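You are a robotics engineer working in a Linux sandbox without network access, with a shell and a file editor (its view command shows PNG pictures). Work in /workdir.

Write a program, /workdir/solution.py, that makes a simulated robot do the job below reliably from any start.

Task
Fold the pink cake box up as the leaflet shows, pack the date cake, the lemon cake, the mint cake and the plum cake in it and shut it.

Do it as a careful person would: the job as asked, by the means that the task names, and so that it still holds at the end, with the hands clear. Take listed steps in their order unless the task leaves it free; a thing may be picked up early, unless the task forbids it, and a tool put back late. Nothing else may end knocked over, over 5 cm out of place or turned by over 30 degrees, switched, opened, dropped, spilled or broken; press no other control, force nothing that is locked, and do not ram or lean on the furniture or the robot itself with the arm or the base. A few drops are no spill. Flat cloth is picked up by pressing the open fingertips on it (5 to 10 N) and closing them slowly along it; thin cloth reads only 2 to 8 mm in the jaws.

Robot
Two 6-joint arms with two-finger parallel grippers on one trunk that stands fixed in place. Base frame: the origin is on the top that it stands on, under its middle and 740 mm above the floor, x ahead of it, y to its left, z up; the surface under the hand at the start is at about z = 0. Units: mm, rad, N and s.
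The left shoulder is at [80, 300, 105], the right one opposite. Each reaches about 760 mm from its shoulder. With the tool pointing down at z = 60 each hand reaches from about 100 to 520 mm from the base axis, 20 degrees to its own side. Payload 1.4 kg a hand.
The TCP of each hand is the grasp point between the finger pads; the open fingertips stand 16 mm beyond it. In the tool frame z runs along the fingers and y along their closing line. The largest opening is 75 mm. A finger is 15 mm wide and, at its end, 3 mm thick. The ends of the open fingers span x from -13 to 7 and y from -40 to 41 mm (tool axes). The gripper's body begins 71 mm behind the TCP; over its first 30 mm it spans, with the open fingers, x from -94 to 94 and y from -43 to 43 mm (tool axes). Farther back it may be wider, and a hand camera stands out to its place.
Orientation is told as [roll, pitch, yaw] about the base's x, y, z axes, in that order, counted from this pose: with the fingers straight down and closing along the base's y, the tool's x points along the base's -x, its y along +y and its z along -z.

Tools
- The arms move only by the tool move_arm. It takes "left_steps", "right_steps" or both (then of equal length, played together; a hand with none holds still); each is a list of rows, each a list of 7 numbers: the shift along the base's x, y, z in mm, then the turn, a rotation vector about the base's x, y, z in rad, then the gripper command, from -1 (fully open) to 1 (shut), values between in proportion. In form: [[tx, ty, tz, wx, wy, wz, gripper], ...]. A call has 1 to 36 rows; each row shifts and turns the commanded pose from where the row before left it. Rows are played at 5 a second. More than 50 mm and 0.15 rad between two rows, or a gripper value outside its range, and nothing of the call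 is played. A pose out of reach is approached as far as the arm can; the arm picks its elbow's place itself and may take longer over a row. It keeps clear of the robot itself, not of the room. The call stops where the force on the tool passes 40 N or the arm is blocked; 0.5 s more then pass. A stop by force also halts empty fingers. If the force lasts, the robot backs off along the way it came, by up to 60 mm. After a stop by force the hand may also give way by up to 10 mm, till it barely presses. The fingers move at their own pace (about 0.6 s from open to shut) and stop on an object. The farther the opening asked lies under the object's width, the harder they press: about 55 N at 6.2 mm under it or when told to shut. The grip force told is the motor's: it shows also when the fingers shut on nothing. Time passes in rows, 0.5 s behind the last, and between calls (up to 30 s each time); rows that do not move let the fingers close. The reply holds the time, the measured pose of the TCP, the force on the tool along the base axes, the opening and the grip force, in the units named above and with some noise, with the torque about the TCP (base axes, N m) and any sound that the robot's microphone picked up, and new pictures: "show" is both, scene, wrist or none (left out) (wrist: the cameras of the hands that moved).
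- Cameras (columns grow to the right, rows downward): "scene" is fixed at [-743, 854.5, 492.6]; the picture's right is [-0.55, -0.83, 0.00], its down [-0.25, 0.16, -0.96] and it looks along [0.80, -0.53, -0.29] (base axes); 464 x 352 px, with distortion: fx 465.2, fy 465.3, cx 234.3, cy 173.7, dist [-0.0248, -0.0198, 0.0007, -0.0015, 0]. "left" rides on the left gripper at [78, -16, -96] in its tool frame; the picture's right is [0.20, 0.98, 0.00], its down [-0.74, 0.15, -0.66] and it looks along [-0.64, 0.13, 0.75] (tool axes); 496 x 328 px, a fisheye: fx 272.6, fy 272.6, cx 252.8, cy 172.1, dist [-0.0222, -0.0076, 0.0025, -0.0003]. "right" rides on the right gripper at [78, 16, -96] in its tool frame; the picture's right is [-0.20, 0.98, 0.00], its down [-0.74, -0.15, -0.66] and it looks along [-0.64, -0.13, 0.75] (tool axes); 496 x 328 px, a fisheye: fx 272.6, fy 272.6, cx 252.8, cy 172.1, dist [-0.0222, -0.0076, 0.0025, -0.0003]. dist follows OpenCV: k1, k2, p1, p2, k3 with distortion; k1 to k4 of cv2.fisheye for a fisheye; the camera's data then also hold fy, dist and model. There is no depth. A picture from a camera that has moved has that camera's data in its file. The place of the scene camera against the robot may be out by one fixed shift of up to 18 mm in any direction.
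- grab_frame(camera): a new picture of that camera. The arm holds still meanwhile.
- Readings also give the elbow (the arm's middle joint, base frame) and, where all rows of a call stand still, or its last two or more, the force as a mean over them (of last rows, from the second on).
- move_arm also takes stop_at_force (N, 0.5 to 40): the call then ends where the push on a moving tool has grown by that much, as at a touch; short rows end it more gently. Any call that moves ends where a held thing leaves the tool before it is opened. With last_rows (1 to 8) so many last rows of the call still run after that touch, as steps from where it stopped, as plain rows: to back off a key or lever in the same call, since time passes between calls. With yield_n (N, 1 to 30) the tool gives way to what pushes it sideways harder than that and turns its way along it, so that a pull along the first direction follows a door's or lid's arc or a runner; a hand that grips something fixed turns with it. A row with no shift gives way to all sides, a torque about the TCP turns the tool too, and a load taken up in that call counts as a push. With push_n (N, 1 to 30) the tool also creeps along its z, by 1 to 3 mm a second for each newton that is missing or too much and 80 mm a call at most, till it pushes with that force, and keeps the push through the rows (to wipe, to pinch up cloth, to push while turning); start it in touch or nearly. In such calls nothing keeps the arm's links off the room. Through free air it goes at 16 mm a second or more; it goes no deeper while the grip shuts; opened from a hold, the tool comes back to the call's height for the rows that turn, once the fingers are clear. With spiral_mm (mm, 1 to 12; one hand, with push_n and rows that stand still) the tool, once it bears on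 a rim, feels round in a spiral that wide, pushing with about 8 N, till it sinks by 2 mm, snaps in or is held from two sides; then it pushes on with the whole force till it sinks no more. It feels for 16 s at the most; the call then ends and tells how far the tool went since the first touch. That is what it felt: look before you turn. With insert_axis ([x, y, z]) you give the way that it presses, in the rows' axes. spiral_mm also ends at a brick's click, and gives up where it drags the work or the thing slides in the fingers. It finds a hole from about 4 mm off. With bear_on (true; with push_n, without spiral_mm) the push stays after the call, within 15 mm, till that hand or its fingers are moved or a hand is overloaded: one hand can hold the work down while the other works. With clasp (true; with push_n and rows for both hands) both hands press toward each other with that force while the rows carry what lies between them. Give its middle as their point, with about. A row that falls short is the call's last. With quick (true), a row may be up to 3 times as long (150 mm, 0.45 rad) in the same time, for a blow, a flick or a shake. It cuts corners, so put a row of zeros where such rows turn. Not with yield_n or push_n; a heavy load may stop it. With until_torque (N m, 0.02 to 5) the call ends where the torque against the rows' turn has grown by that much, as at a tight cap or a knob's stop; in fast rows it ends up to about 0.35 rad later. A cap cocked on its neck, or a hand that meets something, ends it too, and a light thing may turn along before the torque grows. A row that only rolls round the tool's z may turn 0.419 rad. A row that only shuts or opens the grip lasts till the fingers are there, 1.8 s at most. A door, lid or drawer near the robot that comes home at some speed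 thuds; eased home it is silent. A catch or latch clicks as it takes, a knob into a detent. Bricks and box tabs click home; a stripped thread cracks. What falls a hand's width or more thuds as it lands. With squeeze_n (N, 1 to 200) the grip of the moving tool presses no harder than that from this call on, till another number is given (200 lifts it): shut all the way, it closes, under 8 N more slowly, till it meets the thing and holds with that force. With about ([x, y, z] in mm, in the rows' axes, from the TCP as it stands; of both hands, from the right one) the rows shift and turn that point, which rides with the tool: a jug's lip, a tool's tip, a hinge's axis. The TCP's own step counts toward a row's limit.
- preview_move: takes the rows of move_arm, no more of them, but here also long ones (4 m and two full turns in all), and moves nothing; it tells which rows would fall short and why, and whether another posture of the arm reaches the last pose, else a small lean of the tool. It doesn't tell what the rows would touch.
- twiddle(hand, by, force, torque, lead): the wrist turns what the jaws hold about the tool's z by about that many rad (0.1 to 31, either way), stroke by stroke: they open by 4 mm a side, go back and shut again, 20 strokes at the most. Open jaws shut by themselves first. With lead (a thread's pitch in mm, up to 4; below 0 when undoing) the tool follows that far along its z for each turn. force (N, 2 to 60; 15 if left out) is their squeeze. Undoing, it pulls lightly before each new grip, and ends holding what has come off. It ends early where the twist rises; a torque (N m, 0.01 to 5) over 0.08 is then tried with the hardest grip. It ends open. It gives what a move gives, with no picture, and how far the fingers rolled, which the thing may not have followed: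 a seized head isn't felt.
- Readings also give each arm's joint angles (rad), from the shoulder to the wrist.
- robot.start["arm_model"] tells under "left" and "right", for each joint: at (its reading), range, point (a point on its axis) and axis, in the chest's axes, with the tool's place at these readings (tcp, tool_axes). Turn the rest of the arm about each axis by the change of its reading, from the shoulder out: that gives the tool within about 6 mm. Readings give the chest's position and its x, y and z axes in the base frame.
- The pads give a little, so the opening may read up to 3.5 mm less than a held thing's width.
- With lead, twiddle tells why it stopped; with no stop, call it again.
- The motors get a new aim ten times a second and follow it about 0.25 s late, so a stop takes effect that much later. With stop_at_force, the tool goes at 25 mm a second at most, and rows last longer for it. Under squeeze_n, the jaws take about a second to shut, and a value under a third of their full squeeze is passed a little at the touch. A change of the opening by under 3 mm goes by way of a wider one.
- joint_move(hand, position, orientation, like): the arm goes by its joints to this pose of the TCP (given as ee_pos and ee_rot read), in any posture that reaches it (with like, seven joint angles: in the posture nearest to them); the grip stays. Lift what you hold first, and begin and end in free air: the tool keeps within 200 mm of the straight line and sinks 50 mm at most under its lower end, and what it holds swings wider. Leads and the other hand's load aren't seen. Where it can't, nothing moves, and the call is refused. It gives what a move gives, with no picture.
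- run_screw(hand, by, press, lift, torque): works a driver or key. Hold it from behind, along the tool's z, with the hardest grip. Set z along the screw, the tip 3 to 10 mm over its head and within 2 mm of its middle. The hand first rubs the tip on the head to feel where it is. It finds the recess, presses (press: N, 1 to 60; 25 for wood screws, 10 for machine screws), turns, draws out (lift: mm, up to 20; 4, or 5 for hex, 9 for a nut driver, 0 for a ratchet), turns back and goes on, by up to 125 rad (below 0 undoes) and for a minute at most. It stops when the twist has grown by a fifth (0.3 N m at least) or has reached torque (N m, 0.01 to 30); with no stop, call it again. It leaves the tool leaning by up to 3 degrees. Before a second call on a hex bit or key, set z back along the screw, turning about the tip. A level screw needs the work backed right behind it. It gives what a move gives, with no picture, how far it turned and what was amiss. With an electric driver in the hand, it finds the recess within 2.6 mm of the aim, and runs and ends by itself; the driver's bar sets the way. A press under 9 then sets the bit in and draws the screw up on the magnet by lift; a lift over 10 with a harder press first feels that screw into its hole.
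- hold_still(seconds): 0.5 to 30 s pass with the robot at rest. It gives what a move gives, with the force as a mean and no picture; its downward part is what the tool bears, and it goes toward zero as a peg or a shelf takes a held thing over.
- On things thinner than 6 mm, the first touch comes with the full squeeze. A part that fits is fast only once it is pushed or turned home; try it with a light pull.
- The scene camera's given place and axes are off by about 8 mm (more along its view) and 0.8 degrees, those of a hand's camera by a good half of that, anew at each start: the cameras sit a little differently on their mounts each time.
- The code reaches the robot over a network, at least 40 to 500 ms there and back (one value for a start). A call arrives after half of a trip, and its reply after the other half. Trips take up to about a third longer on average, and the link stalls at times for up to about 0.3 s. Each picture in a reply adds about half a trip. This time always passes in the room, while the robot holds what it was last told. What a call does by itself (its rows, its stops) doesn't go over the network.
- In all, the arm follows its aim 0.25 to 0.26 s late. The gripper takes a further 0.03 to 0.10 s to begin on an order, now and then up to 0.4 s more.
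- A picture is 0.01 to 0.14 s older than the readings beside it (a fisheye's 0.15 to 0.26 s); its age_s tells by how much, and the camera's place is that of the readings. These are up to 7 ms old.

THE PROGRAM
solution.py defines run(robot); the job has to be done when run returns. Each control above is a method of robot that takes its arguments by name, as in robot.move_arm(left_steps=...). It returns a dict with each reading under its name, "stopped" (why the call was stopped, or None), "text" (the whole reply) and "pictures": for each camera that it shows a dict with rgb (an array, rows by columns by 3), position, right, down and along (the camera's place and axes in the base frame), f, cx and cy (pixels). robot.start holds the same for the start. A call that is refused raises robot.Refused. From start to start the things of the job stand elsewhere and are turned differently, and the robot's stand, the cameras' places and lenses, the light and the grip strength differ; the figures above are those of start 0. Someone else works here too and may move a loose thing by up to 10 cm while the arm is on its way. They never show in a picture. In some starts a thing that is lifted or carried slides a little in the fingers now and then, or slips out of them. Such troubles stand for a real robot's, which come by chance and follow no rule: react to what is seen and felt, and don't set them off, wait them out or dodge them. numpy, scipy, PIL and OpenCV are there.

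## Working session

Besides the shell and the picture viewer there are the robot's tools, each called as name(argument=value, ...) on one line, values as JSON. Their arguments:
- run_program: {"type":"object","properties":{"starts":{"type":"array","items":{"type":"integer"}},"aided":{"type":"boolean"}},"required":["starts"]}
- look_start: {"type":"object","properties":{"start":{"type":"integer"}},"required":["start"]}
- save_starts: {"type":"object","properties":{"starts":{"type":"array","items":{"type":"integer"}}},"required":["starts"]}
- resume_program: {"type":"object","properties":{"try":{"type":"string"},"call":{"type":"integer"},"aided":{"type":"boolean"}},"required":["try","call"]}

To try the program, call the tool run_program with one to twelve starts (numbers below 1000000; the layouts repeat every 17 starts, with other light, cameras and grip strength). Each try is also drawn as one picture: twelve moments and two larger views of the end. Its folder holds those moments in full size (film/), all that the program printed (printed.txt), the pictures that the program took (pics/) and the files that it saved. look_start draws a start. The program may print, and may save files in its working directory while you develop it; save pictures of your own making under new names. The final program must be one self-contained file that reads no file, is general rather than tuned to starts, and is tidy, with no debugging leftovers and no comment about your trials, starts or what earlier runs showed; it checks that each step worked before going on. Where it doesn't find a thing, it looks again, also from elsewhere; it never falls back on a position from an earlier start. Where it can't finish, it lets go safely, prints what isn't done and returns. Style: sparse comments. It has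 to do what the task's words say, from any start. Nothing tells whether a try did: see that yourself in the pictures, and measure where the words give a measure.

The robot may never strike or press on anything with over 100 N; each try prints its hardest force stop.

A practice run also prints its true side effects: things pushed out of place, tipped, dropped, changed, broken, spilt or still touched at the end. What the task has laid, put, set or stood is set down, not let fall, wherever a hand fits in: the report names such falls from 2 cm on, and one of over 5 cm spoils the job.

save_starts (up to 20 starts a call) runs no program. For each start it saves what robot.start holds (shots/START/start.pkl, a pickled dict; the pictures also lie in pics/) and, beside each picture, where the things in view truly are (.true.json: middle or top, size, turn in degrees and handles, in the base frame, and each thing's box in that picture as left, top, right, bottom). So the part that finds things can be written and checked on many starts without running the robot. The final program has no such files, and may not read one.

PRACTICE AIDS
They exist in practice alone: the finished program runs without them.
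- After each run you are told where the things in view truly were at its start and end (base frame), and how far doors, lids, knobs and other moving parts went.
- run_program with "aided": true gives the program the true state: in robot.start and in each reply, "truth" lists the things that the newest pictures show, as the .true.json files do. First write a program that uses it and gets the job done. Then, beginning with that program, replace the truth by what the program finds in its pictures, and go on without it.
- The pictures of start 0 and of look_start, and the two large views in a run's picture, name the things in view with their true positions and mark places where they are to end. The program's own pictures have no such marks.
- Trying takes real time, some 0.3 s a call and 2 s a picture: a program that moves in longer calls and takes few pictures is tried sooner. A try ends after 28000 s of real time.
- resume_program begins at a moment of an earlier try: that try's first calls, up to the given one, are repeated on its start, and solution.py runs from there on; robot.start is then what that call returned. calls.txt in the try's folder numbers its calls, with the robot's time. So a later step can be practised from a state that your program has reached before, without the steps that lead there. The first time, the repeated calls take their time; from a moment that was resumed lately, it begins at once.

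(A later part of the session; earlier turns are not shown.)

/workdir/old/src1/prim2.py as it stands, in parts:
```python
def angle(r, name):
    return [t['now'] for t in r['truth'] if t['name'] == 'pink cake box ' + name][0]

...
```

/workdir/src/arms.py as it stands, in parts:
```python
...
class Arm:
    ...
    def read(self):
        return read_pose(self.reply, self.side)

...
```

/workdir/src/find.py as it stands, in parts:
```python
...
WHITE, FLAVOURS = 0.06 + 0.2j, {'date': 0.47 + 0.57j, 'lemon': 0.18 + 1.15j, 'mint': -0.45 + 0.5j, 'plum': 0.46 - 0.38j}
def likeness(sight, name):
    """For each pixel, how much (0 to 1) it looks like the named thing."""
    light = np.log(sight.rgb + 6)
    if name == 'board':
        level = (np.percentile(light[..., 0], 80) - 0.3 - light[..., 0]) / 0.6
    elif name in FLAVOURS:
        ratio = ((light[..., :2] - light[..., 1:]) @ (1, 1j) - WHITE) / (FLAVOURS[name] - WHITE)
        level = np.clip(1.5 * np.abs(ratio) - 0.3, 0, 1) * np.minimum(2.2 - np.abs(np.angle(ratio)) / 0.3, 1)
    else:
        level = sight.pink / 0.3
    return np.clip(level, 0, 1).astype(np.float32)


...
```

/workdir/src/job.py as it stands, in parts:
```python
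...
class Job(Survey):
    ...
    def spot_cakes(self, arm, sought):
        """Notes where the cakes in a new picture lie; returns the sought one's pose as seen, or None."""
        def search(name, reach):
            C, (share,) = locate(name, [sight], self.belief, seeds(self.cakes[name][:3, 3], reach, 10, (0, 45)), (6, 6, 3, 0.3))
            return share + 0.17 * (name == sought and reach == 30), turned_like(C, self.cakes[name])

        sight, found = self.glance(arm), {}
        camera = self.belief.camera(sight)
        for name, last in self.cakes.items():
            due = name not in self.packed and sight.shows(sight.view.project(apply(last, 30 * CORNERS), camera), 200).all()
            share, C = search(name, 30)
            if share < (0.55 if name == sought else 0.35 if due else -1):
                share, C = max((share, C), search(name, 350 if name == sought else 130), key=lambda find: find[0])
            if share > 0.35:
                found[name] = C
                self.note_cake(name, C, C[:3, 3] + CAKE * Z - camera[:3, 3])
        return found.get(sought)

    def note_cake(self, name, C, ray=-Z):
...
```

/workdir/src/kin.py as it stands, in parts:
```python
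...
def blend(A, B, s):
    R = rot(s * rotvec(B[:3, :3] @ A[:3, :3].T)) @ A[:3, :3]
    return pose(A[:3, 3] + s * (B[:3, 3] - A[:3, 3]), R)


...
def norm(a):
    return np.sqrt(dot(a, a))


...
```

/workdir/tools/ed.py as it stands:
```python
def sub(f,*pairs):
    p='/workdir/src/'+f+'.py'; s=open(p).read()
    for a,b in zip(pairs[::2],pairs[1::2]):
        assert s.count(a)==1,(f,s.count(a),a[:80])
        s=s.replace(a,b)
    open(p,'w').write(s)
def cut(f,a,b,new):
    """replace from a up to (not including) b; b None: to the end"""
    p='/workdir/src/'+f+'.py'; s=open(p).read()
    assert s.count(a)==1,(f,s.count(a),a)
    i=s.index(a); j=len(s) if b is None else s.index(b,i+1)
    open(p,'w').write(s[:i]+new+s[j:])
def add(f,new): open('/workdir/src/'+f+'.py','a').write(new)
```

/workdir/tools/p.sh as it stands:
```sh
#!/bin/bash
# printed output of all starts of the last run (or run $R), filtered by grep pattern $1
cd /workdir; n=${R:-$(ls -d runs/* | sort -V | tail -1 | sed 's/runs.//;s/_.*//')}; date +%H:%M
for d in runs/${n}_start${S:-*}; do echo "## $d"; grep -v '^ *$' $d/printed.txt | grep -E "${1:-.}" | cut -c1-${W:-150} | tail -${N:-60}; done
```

```bash
cd /workdir && python3 - <<'E'
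exec(open('tools/ed.py').read())
sub('find',"""        ratio = ((light[..., :2] - light[..., 1:]) @ (1, 1j) - WHITE) / (FLAVOURS[name] - WHITE)
        level = np.clip(1.5 * np.abs(ratio) - 0.3, 0, 1) * np.minimum(2.2 - np.abs(np.angle(ratio)) / 0.3, 1)
""","""        colour = (light[..., :2] - light[..., 1:]) @ (1, 1j)
        ratio = (colour - WHITE) / (FLAVOURS[name] - WHITE)
        # Only its redness sets the date cake off from wood
        strength = np.clip(5 * colour.real - 1.25, 0, 1.5) if name == 'date' else np.clip(1.5 * np.abs(ratio) - 0.3, 0, 1)
        return (strength * np.clip(2.2 - np.abs(np.angle(ratio)) / 0.3, 0, 1)).astype(np.float32)
""")
sub('job',"""            if share > 0.35:
                found[name] = C
""","""            if share > 0.35:
                if norm(C[:2, 3] - last[:2, 3]) < 12:
                    C[:3, :3] = blend(last, C, 0.6)[:3, :3]
                found[name] = C
""")
E
for s in 49 50; do R=124 S=$s N=600 tools/p.sh | awk '/DONE fold_back/{f=1} f' | grep -E "push|board|carry|TROUBLE|stopped|slide|DONE|plan|cake .* in" | cut -c1-140 | head -24; done
```

```text
DONE fold_back back #338 t1132 cpu170 {'top': 80, 'inner': 99, 'bear+': 94, 'back': 25, 'bear-': 95, 'wing-': 94, 'wing+': 96, 'tuck': 68}
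  plan logged 0s (378,73,27) left 12 25 
  carry lemon left (29,32,-0) tilt 41
   #349 cake lemon (389,115,27) z3 in(29,32,-0) true [392. 115.  72.] 119.0 1
   #351 cake lemon (384,110,28) z8 in(8,22,-2) true [389. 112.   3.] 118.0 
DONE pack 1 #351 t1171 cpu174 {'top': 80, 'inner': 99, 'bear+': 94, 'back': 17, 'bear-': 95, 'wing-': 94, 'lid': 34, 'wing+': 96, 'tuck': 68
  carry mint left (-35,-32,0) tilt 52
   #359 cake mint (374,40,29) z3 in(-35,-32,0) true [377.  35.  67.] 121.0 1
   #361 cake lemon (385,114,24) z7 in(9,26,-5) true [388. 115.   3.] 114.0 
   #361 cake mint (373,44,31) z3 in(-36,-29,1) true [375.  45.   3.] 121.0 
DONE pack 2 #361 t1201 cpu175 {'top': 80, 'inner': 99, 'bear+': 94, 'back': 17, 'bear-': 95, 'wing-': 94, 'lid': 34, 'wing+': 96, 'tuck': 68
  board #363 guess (731,227,3) seen (728,225,4) home (731,227,3) true [735.0, 225.0] -177.0
  push (728,225,4) -> (714,136,4) at [14. 91.] n [-0.1  1. ] f [-0.1 -1. ] 6 tilt 43 cost 129>140 14s
  board #372 guess (719,162,4) seen (737,125,9) home (728,225,4) true [744.0, 127.0] -170.0
  TROUBLE #376 no push brings the cake board to a better place ['pack', 'bring_nearer', 'push_board', 'plan_push', 'plan_push']
  TROUBLE #381 no push brings the cake board to a better place ['pack', 'bring_nearer', 'push_board', 'plan_push', 'plan_push']
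  slide (389,90,29) -> (360,74,30)
  plan logged 1s (352,83,30) left 22 25 
  TROUBLE #392 no push brings the cake board to a better place ['pack', 'bring_nearer', 'push_board', 'plan_push', 'plan_push']
  plan logged 0s (358,80,30) left 12 25 
  TROUBLE #399 no push brings the cake board to a better place ['pack', 'bring_nearer', 'push_board', 'plan_push', 'plan_push']
  plan logged 0s (360,80,30) left 0 22 
  TROUBLE #406 no push brings the cake board to a better place ['pack', 'bring_nearer', 'push_board', 'plan_push', 'plan_push']
  plan logged 0s (361,81,31) left 0 24 
DONE fold_back back #374 t1138 cpu120 {'top': 86, 'bear+': 95, 'back': 24, 'wing+': 95, 'bear-': 94, 'wing-': 92, 'tuck': 73}
  slide (383,119,35) -> (357,83,35)
  plan logged 2s (347,95,33) left 0 25 
  carry lemon left (29,32,0) tilt 50
   #391 cake lemon (350,142,35) z3 in(29,32,0) true [355. 135.  60.] -148.0 2
   #393 cake lemon (354,148,35) z10 in(32,34,1) true [356. 147.   3.] -144.0 
DONE pack 1 #393 t1192 cpu126 {'top': 86, 'bear+': 95, 'back': 46, 'wing+': 95, 'bear-': 94, 'wing-': 92, 'lid': 11, 'tuck': 73}
  board #395 guess (727,129,38) seen (720,123,36) home (727,129,38) true [727.0, 123.0] -142.0
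  push (720,123,36) -> (653,69,67) at [ 35. 104.] n [0.8 0.6] f [-0.9 -0.4] 9 tilt 54 cost 280>78 12s
  board #403 guess (673,85,58) seen (713,95,48) home (720,123,36) true [718.0, 97.0] -133.0
  carry date left (29,-32,0) tilt 52
   #417 cake date (387,92,34) z3 in(29,-32,-0) true [391.  95.  62.] -146.0 1
   #419 cake date (385,101,34) z2 in(30,-24,-1) true [388. 100.   3.] -147.0 
   #419 cake lemon (354,148,33) z3 in(31,33,-1) true [357. 148.   3.] -145.0 
DONE pack 2 #419 t1280 cpu145 {'top': 86, 'bear+': 95, 'back': 45, 'wing+': 95, 'bear-': 94, 'wing-': 92, 'lid': 11, 'tuck': 73}
  push (713,95,48) -> (678,62,65) at [ 14. 109.] n [0.7 0.7] f [-0.8 -0.6] 5 tilt 47 cost 225>159 7s
  board #426 guess (689,72,60) seen (703,54,64) home (720,123,36) true [707.0, 51.0] -117.0
  push (703,54,64) -> (728,118,47) at [-77. -63.] n [-0.4 -0.9] f [0.2 1. ] 6 tilt 38 cost 214>237 7s
  board #438 guess (720,99,52) seen (749,96,39) home (720,123,36) true [707.0, 51.0] -117.0
  TROUBLE #442 no push brings the cake board to a better place ['pack', 'bring_nearer', 'push_board', 'plan_push', 'plan_push']
  TROUBLE #447 no push brings the cake board to a better place ['pack', 'bring_nearer', 'push_board', 'plan_push', 'plan_push']
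  slide (341,109,32) -> (339,93,31)
  plan logged 2s (329,96,31) left 12 24 
  TROUBLE #458 no push brings the cake board to a better place ['pack', 'bring_nearer', 'push_board', 'plan_push', 'plan_push']
```

View /workdir/runs/124_start49/film.png

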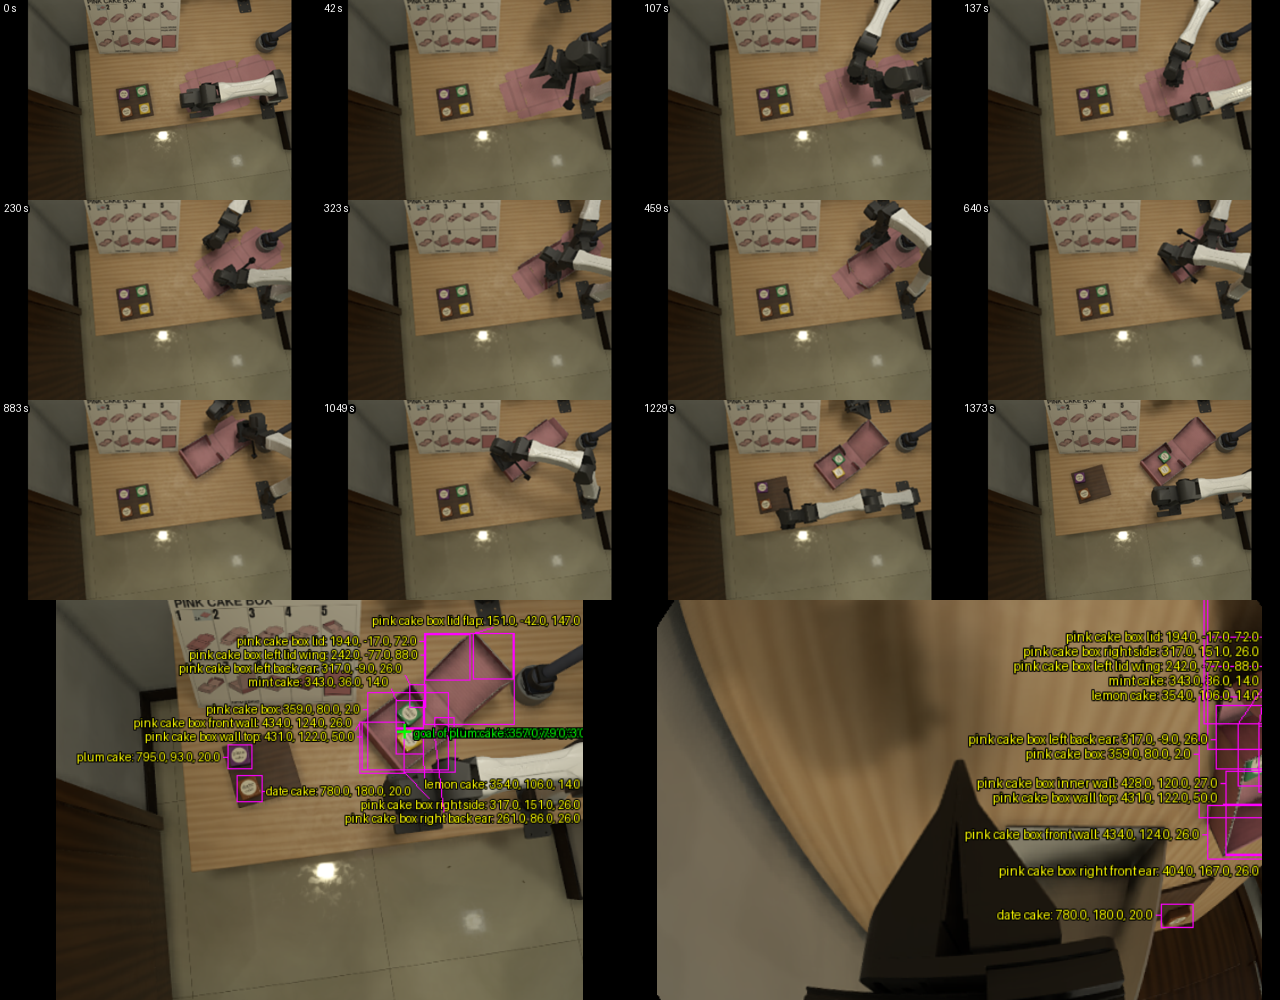

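```bash
cd /workdir && sed -n '/^def plan_shove/,$p' /tmp/src_122/cakes.py | head -70; grep -l -iE "def (drag_board|pull_board|draw_board|tow)" runs/*/solution.py | head; grep -ohE "def [a-z_]*(board|draw|shove|drag|tow|rake|hook)[a-z_]*" runs/*/solution.py | sort | uniq -c; for f in $(grep -lE "drag.*board|board.*drag" runs/*/solution.py | head -5); do echo $f; done; for d in runs/*; do b=$(grep -E "^ *(board|shove|draw|drag)" $d/printed.txt | head -3 | cut -c1-130 | tr '\n' '|'); [ -n "$b" ] && echo $d $b; done | head -20
```

```text
def plan_shove(room, side, C, others):
    """A way to bring a cake nearer that lies too far off to be grasped."""
    out, offers = C[:3, 3] - FOOT[side], []
    for roll, hook, tilt, depth, slant, length in product((90, -90), (-8, 0, 8, 16), (50, 58, 63, 67), (26, 16), (28, 18, 4), (25, 38, 55, 75)):
        turn = np.arctan2(out[1], out[0]) - np.sign(roll) * hook * DEG
        way, track = shove_way(C, rot(turn * Z) @ rot(-tilt * DEG * Y) @ rot(roll * DEG * Z) @ DOWN, depth, slant, length)
        gain, inset = remoteness(side, C[:3, 3], heading(C)) - remoteness(side, track[-1], turn), BOARD[0] - np.abs(apply(inv(room.board), track)[:, :2]).max(-1)
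        safety = min(inset[-1] - 12 if C[2, 3] > 5 else -inset.max() - 26, 2 * (np.min(from_cakes(track, others)) - 18), 20)
        if gain > 8 and safety > 0:
            offers.append((1.5 * gain + 1.5 * safety - length / 10 - tilt / 3 + depth - way.cost - 40, way.offered((roll, hook, tilt, depth, slant, length))))
    return easiest(room, side, offers, others, 0)


def plan_draw(room, side):
    """A way to hook a corner of the board and draw it nearer, so little that it still lies in its place."""
    corners, offers = apply(room.board, BOARD * CORNERS), []
    for k, step, tilt, roll, overlap in product(range(4), (1, -1), range(44, 68, 3), (90, -90), (19, 13)):
        corner, edge, out = corners[k], unit(corners[(k + step) % 4] - corners[k]), unit((corners[k] - FOOT[side]) * (1, 1, 0))
        aside = unit(corner - corners[k - 2])
        pull = unit(aside * (edge @ aside) - edge)
        length = min(2 * (LEEWAY - norm((room.board - room.home)[:2, 3])), 2.4 * LEEWAY - norm(corner - apply(room.home, BOARD * CORNERS[k])))
        if pull @ out < -0.85 and edge @ out < 0.87 and length > 16:
            tip = corner + overlap * edge + 16 * out + 7 * aside + 5 * Z
            end, force = tip + (length + 5) * (pull - 0.1 * aside), 3 * pull - 1.2 * aside - 3.2 * Z
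            way = Way(pointing(side, tip, tilt, 0, roll)[:3, :3]).to(tip + 45 * Z - 12 * out).to(tip + 15 * Z).to(tip, -1.5 * Z, speed=3)
            way.to(force=(force - 1.5 * Z) / 2).to(tip + 10 * pull, force).to(end, force).to(force=force / 2).to().to(end + 8 * out + 50 * Z, speed=15)
            offers.append((length / 2 - tilt + overlap, way.offered((tilt, roll, overlap, round(length)))))
    return easiest(room, side, offers, room.cakes.values(), FINGERS)
     12 def board_now
     14 def board_pushes
    159 def drag_holds
     12 def drag_spots
     28 def find_board
    171 def from_board
     12 def hook_way
     12 def plan_draw
     52 def plan_shove
     14 def push_board
     52 def shove_way
     24 def spot_board
     77 def withdraw
runs/112_start15 board r 610.1420554641485 36|
runs/113_start0 board r 472.39650126060263 10|
runs/116_start15 board r 641.8525093340545 40|
runs/118_start14 shove date r671 (90, 8, 58, 26, 18, 95)|
runs/118_start15 shove date r709 (90, 8, 63, 26, 6, 30)| shove date r711 (90, 8, 67, 26, 6, 30)| shove date r702 (90, 8, 63, 26, 18, 75)|
runs/118_start16 shove lemon r647 (-90, -8, 50, 26, -8, 30)| shove lemon r652 (-90, -8, 50, 26, -8, 30)| shove lemon r655 (-90, -8, 50, 26, -8, 30)|
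runs/118_start2 shove plum r689 (90, -8, 50, 26, -8, 30)| shove plum r677 (90, 8, 67, 26, 18, 95)|
runs/118_start32 shove date r712 (90, 0, 58, 26, 18, 30)| shove date r712 (90, 8, 67, 26, 18, 95)| shove date r671 (-90, 8, 58, 26, 18, 95)|
runs/118_start33 shove lemon r646 (-90, -8, 50, 26, -8, 30)| shove lemon r648 (-90, -8, 50, 26, -8, 30)| shove lemon r657 (-90, -8, 50, 26, -8, 30)|
runs/118_start5 shove mint r695 (90, 16, 67, 16, 18, 95)|
runs/119_start16 shove date r695 (90, 0, 63, 26, 28, 75)| shove mint r722 (-90, -8, 58, 26, 4, 25)| shove date r740 (-90, -8, 67, 26, 4, 25)|
runs/122_start13 draw #425 (44, 90, 19, 76) seen (565,-479,2) kept (578,-473,3) true [578.0, -474.0] -176.0| draw #429 (44, 90, 19, 76) seen (551,-449,-8) kept (578,-473,3) true [562.0, -440.0] 170.0|
runs/122_start16 draw #46 (56, 90, 19, 76) seen (740,124,38) kept (731,127,39) true [727.0, 123.0] -142.0| draw #50 (56, 90, 19, 76) seen (700,120,48) kept (731,127,39) true [692.0, 117.0] -132.0| shove mint r708 (-90, 8, 67, 26, 4, 75)|
runs/122_start32 shove date r717 (90, 0, 63, 26, 18, 25)|
runs/122_start33 draw #93 (53, 90, 19, 76) seen (732,125,38) kept (724,119,38) true [727.0, 123.0] -142.0| draw #97 (53, 90, 19, 76) seen (684,122,46) kept (724,119,38) true [695.0, 116.0] -131.0| shove date r699 (90, 8, 67, 26, 28, 75)|
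runs/123_start15 board #59 guess (721,230,4) seen (733,225,0) home (721,230,4) true [735.0, 225.0] -177.0| board #68 guess (704,173,-7) seen (706,132,-4) home (733,225,0) true [710.0, 135.0] 177.0| board #77 guess (681,202,-4) seen (707,142,-2) home (733,225,0) true [710.0, 135.0] 177.0|
runs/123_start16 board #368 guess (712,115,36) seen (725,120,38) home (712,115,36) true [727.0, 123.0] -142.0| board #375 guess (735,134,42) seen (728,123,38) home (725,120,38) true [727.0, 123.0] -142.0| board #387 guess (732,113,44) seen (737,106,42) home (725,120,38) true [727.0, 123.0] -142.0|
runs/124_start49 board #363 guess (731,227,3) seen (728,225,4) home (731,227,3) true [735.0, 225.0] -177.0| board #372 guess (719,162,4) seen (737,125,9) home (728,225,4) true [744.0, 127.0] -170.0|
runs/124_start50 board #395 guess (727,129,38) seen (720,123,36) home (727,129,38) true [727.0, 123.0] -142.0| board #403 guess (673,85,58) seen (713,95,48) home (720,123,36) true [718.0, 97.0] -133.0| board #426 guess (689,72,60) seen (703,54,64) home (720,123,36) true [707.0, 51.0] -117.0|grep: runs/002_start5/printed.txt: No such file or directory
```

```bash
cd /workdir; wc -l src/*.py; cat src/cakes.py
```

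```text
   230 src/arms.py
    64 src/box.py
   199 src/cakes.py
    68 src/cam.py
   134 src/dev.py
    96 src/find.py
   214 src/hands.py
   480 src/job.py
   175 src/kin.py
   225 src/plan.py
    61 src/prim.py
   135 src/room.py
   244 src/see.py
    83 src/survey.py
     6 src/t1.py
     8 src/t2.py
    46 src/t3.py
   323 src/ways.py
  2791 total


SLOTS = np.array([pose((sx * (32 + dx) - 3, sy * (32 + dy), CARD)) for sx, sy, dx, dy in product((1, -1), (1, -1), (0, 6), (0, 6))])
# tilt of the hand; place of the fingertips ahead of the cake's middle and above its bottom
GRIPS = np.array([(0, 0, 7), (12, 2, 8), (22, 3, 9), (30, 4, 9.5), (36, 5, 10), (41, 3, 11), (46, 1, 12), (50, 0, 13), (50, -7, 13), (52, -11, 14)])
GRASPS = np.array([[flat(0, 0, k * np.pi / 2) @ pose((x, 0, z), rot(-tilt * DEG * Y) @ DOWN) @ pose(-TIP) for k in range(4)] for tilt, x, z in GRIPS])
GRIP_COSTS = GRIPS[:, 0] / 10 - np.minimum(GRIPS[:, 1], 0) / 2
SKEWS = vec(0, 8, -8, 15, -15)


def lifted(side, T):
    """Tool poses above grasps; far out they lie nearer to the arm's foot."""
    out, T = (T[..., :3, 3] - FOOT[side]) * (1, 1, 0), T.copy()
    T[..., :3, 3] += 66 * Z - out * np.interp(norm(out), (570, 630), (0, 0.038))[..., None]
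    return T


def nearer_side(p):
    return min(SIGN, key=lambda side: norm(p - FOOT[side]))


def turned_like(C, model):
    """The one of a square thing's four like poses that is turned most like the model."""
    return C @ flat(0, 0, np.round((heading(model) - heading(C)) / (np.pi / 2)) * np.pi / 2)


def under_flaps(C):
    """How far a packed cake reaches to where the lid's wings and flap come down."""
    x, y, _ = apply(C, 22 * CORNERS).T
    return max(x.max() - 64, np.abs(y).max() - 65)


def best_grasps(room, side, places, others):
    """For each place of a cake and each tilt: how easy the best grasp is, and the tool's pose in it."""
    B, angles = room.belief.box(room.belief.x)
    T = places[:, None, None] @ GRASPS
    margin, P = ease(room, side, np.stack([T, lifted(side, T)], -3), 56, 0 * Z, True)
    ok = margin > 0
    P = P[ok][..., 0, :, :]
    gaps = np.min([from_panels(apply(inv(B), P), angles, raised_panels(angles)), from_cakes(P, others), room.from_board(P)], 0) - RADII
    gaps[..., :FINGERS] += 14
    margin[ok] = np.minimum(np.minimum(margin[ok], gaps.min((-1, -2))), ENOUGH)
    return margin.max(-1), np.take_along_axis(T, margin.argmax(-1)[..., None, None, None], 2)[:, :, 0]


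def free_spots(room, side, others):
    """Places on the table or the board where an arm can set a cake down for a new grasp."""
    B, angles = room.belief.box(room.belief.x)
    spots = np.array([flat(*FOOT[side][:2], az) @ pose(r * X) for r in range(280, 631, 25) for az in np.arange(-1.6, 1.6, 25 / r)])
    p = spots[:, :3, 3]
    inset = BOARD[0] - np.abs(apply(inv(room.board), p)).max(-1)
    p[inset > 0, 2] = BOARD[2]
    gaps = [from_panels(apply(inv(B), p), angles, PANELS) - 10, from_cakes(p, others), np.maximum(room.from_board(p), inset + 18), from_body(p),
            from_leaflet(p, room.leaflet), 25 - room.beyond(p, room.table)]
    return spots[np.min(gaps, 0) > 50]


def plan_carry(room, side, C, places, others, worth):
    """Score, arm, place and the two tool poses with which a cake is best carried to one of the places."""
    if not len(places):
        return -np.inf,
    (here, picks), (there, drops) = (best_grasps(room, side, spots, others) for spots in (C[None], places))
    margin = np.minimum(here, there)
    scores = np.where(margin > 2, np.minimum(margin, 18) - GRIP_COSTS + worth[:, None], -np.inf)
    k, tilt = np.unravel_index(scores.argmax(), scores.shape)
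    return scores[k, tilt], side, places[k], picks[0, tilt], drops[k, tilt]


def plan_packing(room, C, others):
    """How a cake gets into the box, or else to a place from where it can; None if it cannot be picked up."""
    slots = room.belief.box(room.belief.x)[0] @ SLOTS
    gap = from_cakes(slots[:, :3, 3], others) - CAKE[0]
    slots, worth = slots[gap > 2], (2 * np.minimum(gap, 9) - np.abs(SLOTS[:, :2, 3] + (3, 0)).sum(-1) + 66)[gap > 2]
    plans = [plan_carry(room, side, C, slots, others, worth) for side in SIGN]
    if max(plan[0] for plan in plans) < 4 and len(slots):
        ends = {side: best_grasps(room, side, slots, others)[0].max(0) for side in SIGN}
        for side in SIGN:
            spots = free_spots(room, side, [C, *others])
            onward = np.max([np.minimum(best_grasps(room, taker, spots, others)[0], ends[taker]).max(-1) for taker in SIGN], 0)
            worth = np.minimum(onward, 20) - 30 - norm(spots[:, :3, 3] - C[:3, 3]) / 100
            skewed = C @ flat(0, 0, SKEWS * DEG)
            margins = best_grasps(room, side, skewed, others)[0]
            k = np.argmax(np.where(margins > 2, np.minimum(margins, 18) - GRIP_COSTS, -99).max(-1) - np.abs(SKEWS) / 3)
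            plans.append(plan_carry(room, side, skewed[k], spots[onward > 6], others, worth[onward > 6]))
    score, *plan = max(plans, key=lambda plan: plan[0])
    return plan if score > -np.inf else None


def pack_task(room, angles):
    """The box has to lie where an arm reaches all its corners, and not in the way to the cakes."""
    side = nearer_side(room.board[:3, 3])
    ways = []
    for tilt, grasps in zip(GRIPS[:3, 0], GRASPS):
        for grasp in grasps:
            way = Way(grasp[:3, :3], 60)
            for slot, lift in product(SLOTS[::4], (0, 66 * Z)):
                way.to(apply(slot @ grasp, TIP) + lift)
            ways.append(way.offered(tilt))
    task = Task(clear_ways(ways, angles, set(PANELS) - set(carried('lid'))), [angles])
    task.sides = side,
    for C in room.cakes.values():
        q, reach = inverse(side, np.array([pointing(side, apply(C, 10 * Z), tilt) for tilt in range(10, 75, 4)]))
        task.keep_free += list(np.c_[spheres(side, q[np.argmax(reach > 0.08)], WIDE), RADII + 15][FINGERS:])
    return task


def board_pushes(gyration=115):
    """Pushes on the board's edges: the hand's roll, the fingertips' place, the edge's normal, the force's direction and the board's poses."""
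    for roll, (point, normal), slant in product((90, -90), square(BOARD[0], (-63, -42, -21, 1, 21, 42, 63)), (0, 13, -13)):
        push = -rot(slant * DEG * Z) @ normal
        lever = np.cross(point, push)[2]
        pivot = np.cross(Z, push) * gyration ** 2 / lever
        yield roll, point + 5 * normal + 3 * Z, normal, push, [turn_about(pivot, np.sign(lever) * length / norm(point - pivot) * Z) for length in range(0, 151, 15)]


ROLLS, CONTACTS, NORMALS, PUSHES, TRACKS = map(np.array, zip(*board_pushes()))


class Pushes:
    """All pushes with which the shut fingers can move the board from one pose, step by step; ok marks those that may work."""

    def __init__(self, side, board):
        self.side, self.boards = side, board @ TRACKS
        tips, normals, self.forces = (dot(self.boards[..., :3, :3], v[:, None, None]) for v in (CONTACTS, NORMALS, PUSHES))
        self.tips = tips + self.boards[..., :3, 3]
        out = (self.tips - FOOT[side]) * (1, 1, 0)
        self.out = out / norm(out)[..., None]
        hook = dot(normals, self.out)
        aside = normals - 0.8 * np.maximum(hook, 0)[..., None] * self.out
        self.landings = self.tips + aside * ((16 + 12 * np.abs(hook)) / dot(aside, normals))[..., None]
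        self.tips[:, 0] = self.landings[:, 0]
        self.tilts = np.interp(norm((self.tips - FOOT[side])[..., :2]), (625, 670, 708, 746, 747), (30, 40, 50, 61, 89))
        # An edge that faces away, or meets the fingers' slanted flank, lifts them
        slanted = dot(normals, np.cross(Z, self.out)) * -np.sign(ROLLS)[:, None]
        self.lifts = np.maximum(hook, 0.1) * np.tan(self.tilts * DEG) + 2 * np.maximum(slanted, 0)
        self.lifts[:, 0] = 0
        self.ok = np.logical_and.accumulate((self.lifts < 1.25) & (self.tilts < 62), -1)

    def check(self, room):
        (B, angles), boards = room.belief.box(room.belief.x), self.boards[self.ok]
        riders, loose = ([C for C in room.cakes.values() if (C[2, 3] > 5) == rides] for rides in (True, False))
        T = pointing(self.side, self.tips[self.ok], self.tilts[self.ok], 0, ROLLS[np.nonzero(self.ok)[0]])
        margin, P = ease(room, self.side, T[:, None], 0, 4 * self.forces[self.ok, None] - 2 * Z, True)
        P, rim = P[:, 0, 0], apply(boards, square(BOARD[0], (-85, -42, 0, 42))[:, 0] + 5 * Z)
        aboard = apply(room.board @ np.linalg.inv(boards), P)
        hand = np.min([from_panels(apply(inv(B), P), angles, PANELS), from_cakes(P, loose), from_cakes(aboard, riders) + 5,
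                       room.from_board(aboard) + 5 + 50 * (np.arange(len(RADII)) < FINGERS)], 0) - RADII
        middle, foot = boards[:, :3, 3], FOOT[self.side]
        things = np.min([from_panels(apply(inv(B), rim), angles, PANELS), from_cakes(rim, loose), from_leaflet(rim, room.leaflet) - 12], -1) - 15
        around = np.array([*things, -80 - room.beyond(middle, room.table), norm(room.home[:3, 3] - foot) + 12 - norm(middle - foot)]).T
        self.ok[self.ok] = (np.minimum(margin, hand.min(-1)) > 1) & (around > np.minimum(around[:1] - 8, 0)).all(-1)
        self.ok = np.logical_and.accumulate(self.ok, -1)
        return self

    def lead_back(self, home):
        return misplacement(self.boards[self.ok], home).min(initial=np.inf) < 15 + 0.45 * misplacement(self.boards[0, 0], home)

    def way(self, k, last):
        turns = pointing(self.side, self.tips[k], self.tilts[k], 0, ROLLS[k])[:, :3, :3]
        landing, up = self.tips[k, 0], 45 * Z - 12 * self.out[k, 0]
        way = Way(turns[0]).to(landing + up).to(landing + up / 3).to(landing, -1.5 * Z, speed=4)
        sideways = self.forces[k] - self.out[k] * dot(self.forces, self.out)[k, :, None]
        for n in range(1, last + 1):
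            way.to(self.tips[k, n], 3 * sideways[n] - (1 + 1.5 * self.lifts[k, n]) * Z, R=turns[n])
        return way.to(force=-Z).to((self.tips + self.landings)[k, last] / 2).to(way.last['p'] + up, speed=15).offered((k, last))


def remoteness(side, cakes):
    """How far cakes lie beyond an easy grasp; one that is turned against the arm counts as farther."""
    out = cakes[..., :3, 3] - FOOT[side]
    return np.maximum(norm(out[..., :2]) + 6 * wrap(4 * (heading(cakes) - np.arctan2(out[..., 1], out[..., 0]))) ** 2 - 668, 0)


def misplacement(boards, home):
    return np.hypot(norm(boards[..., :2, 3] - home[:2, 3]), 1.6 * wrap(heading(boards) - heading(home)) / DEG)


def plan_push(room, side, cost):
    """The first of the few pushes that bring the board to where it costs least: its way and the board's pose after it."""
    first = Pushes(side, room.board).check(room)
    best, least, beam = None, cost(room.board), [(None, 0, first)]
    for _ in range(3):
        ends = [(choice or (k, n), toll + 7 + n / 2 + 3 * pushes.lifts[k, 1], pushes.boards[k, n], 8 * (pushes.forces + pushes.out)[k, n])
                for choice, toll, pushes in beam for k, n in np.argwhere(pushes.ok) if n > 1 and toll + 8 < least]
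        if not ends:
            break
        choices, tolls, boards, errors = map(np.array, zip(*ends))
        totals, beam = tolls + cost(boards), []
        order = np.argsort(totals)
        cells = np.c_[boards[order, :2, 3] / 25, heading(boards[order]) / (12 * DEG)].round()
        for i in order[np.sort(np.unique(cells, True, axis=0)[1])[:60]]:
            onward = Pushes(side, pose(errors[i]) @ boards[i]).check(room)
            if onward.lead_back(room.home) or misplacement(boards[i], room.home) < misplacement(room.board, room.home) - 15:
                beam.append((tuple(choices[i]), 0.9 * tolls[i] + 0.1 * totals[i], onward))
                if totals[i] < least:
                    best, least = beam[-1][0], totals[i]
    if not best:
        raise Trouble('no push brings the cake board to a better place')
    return first.way(*best), first.boards[best]
```

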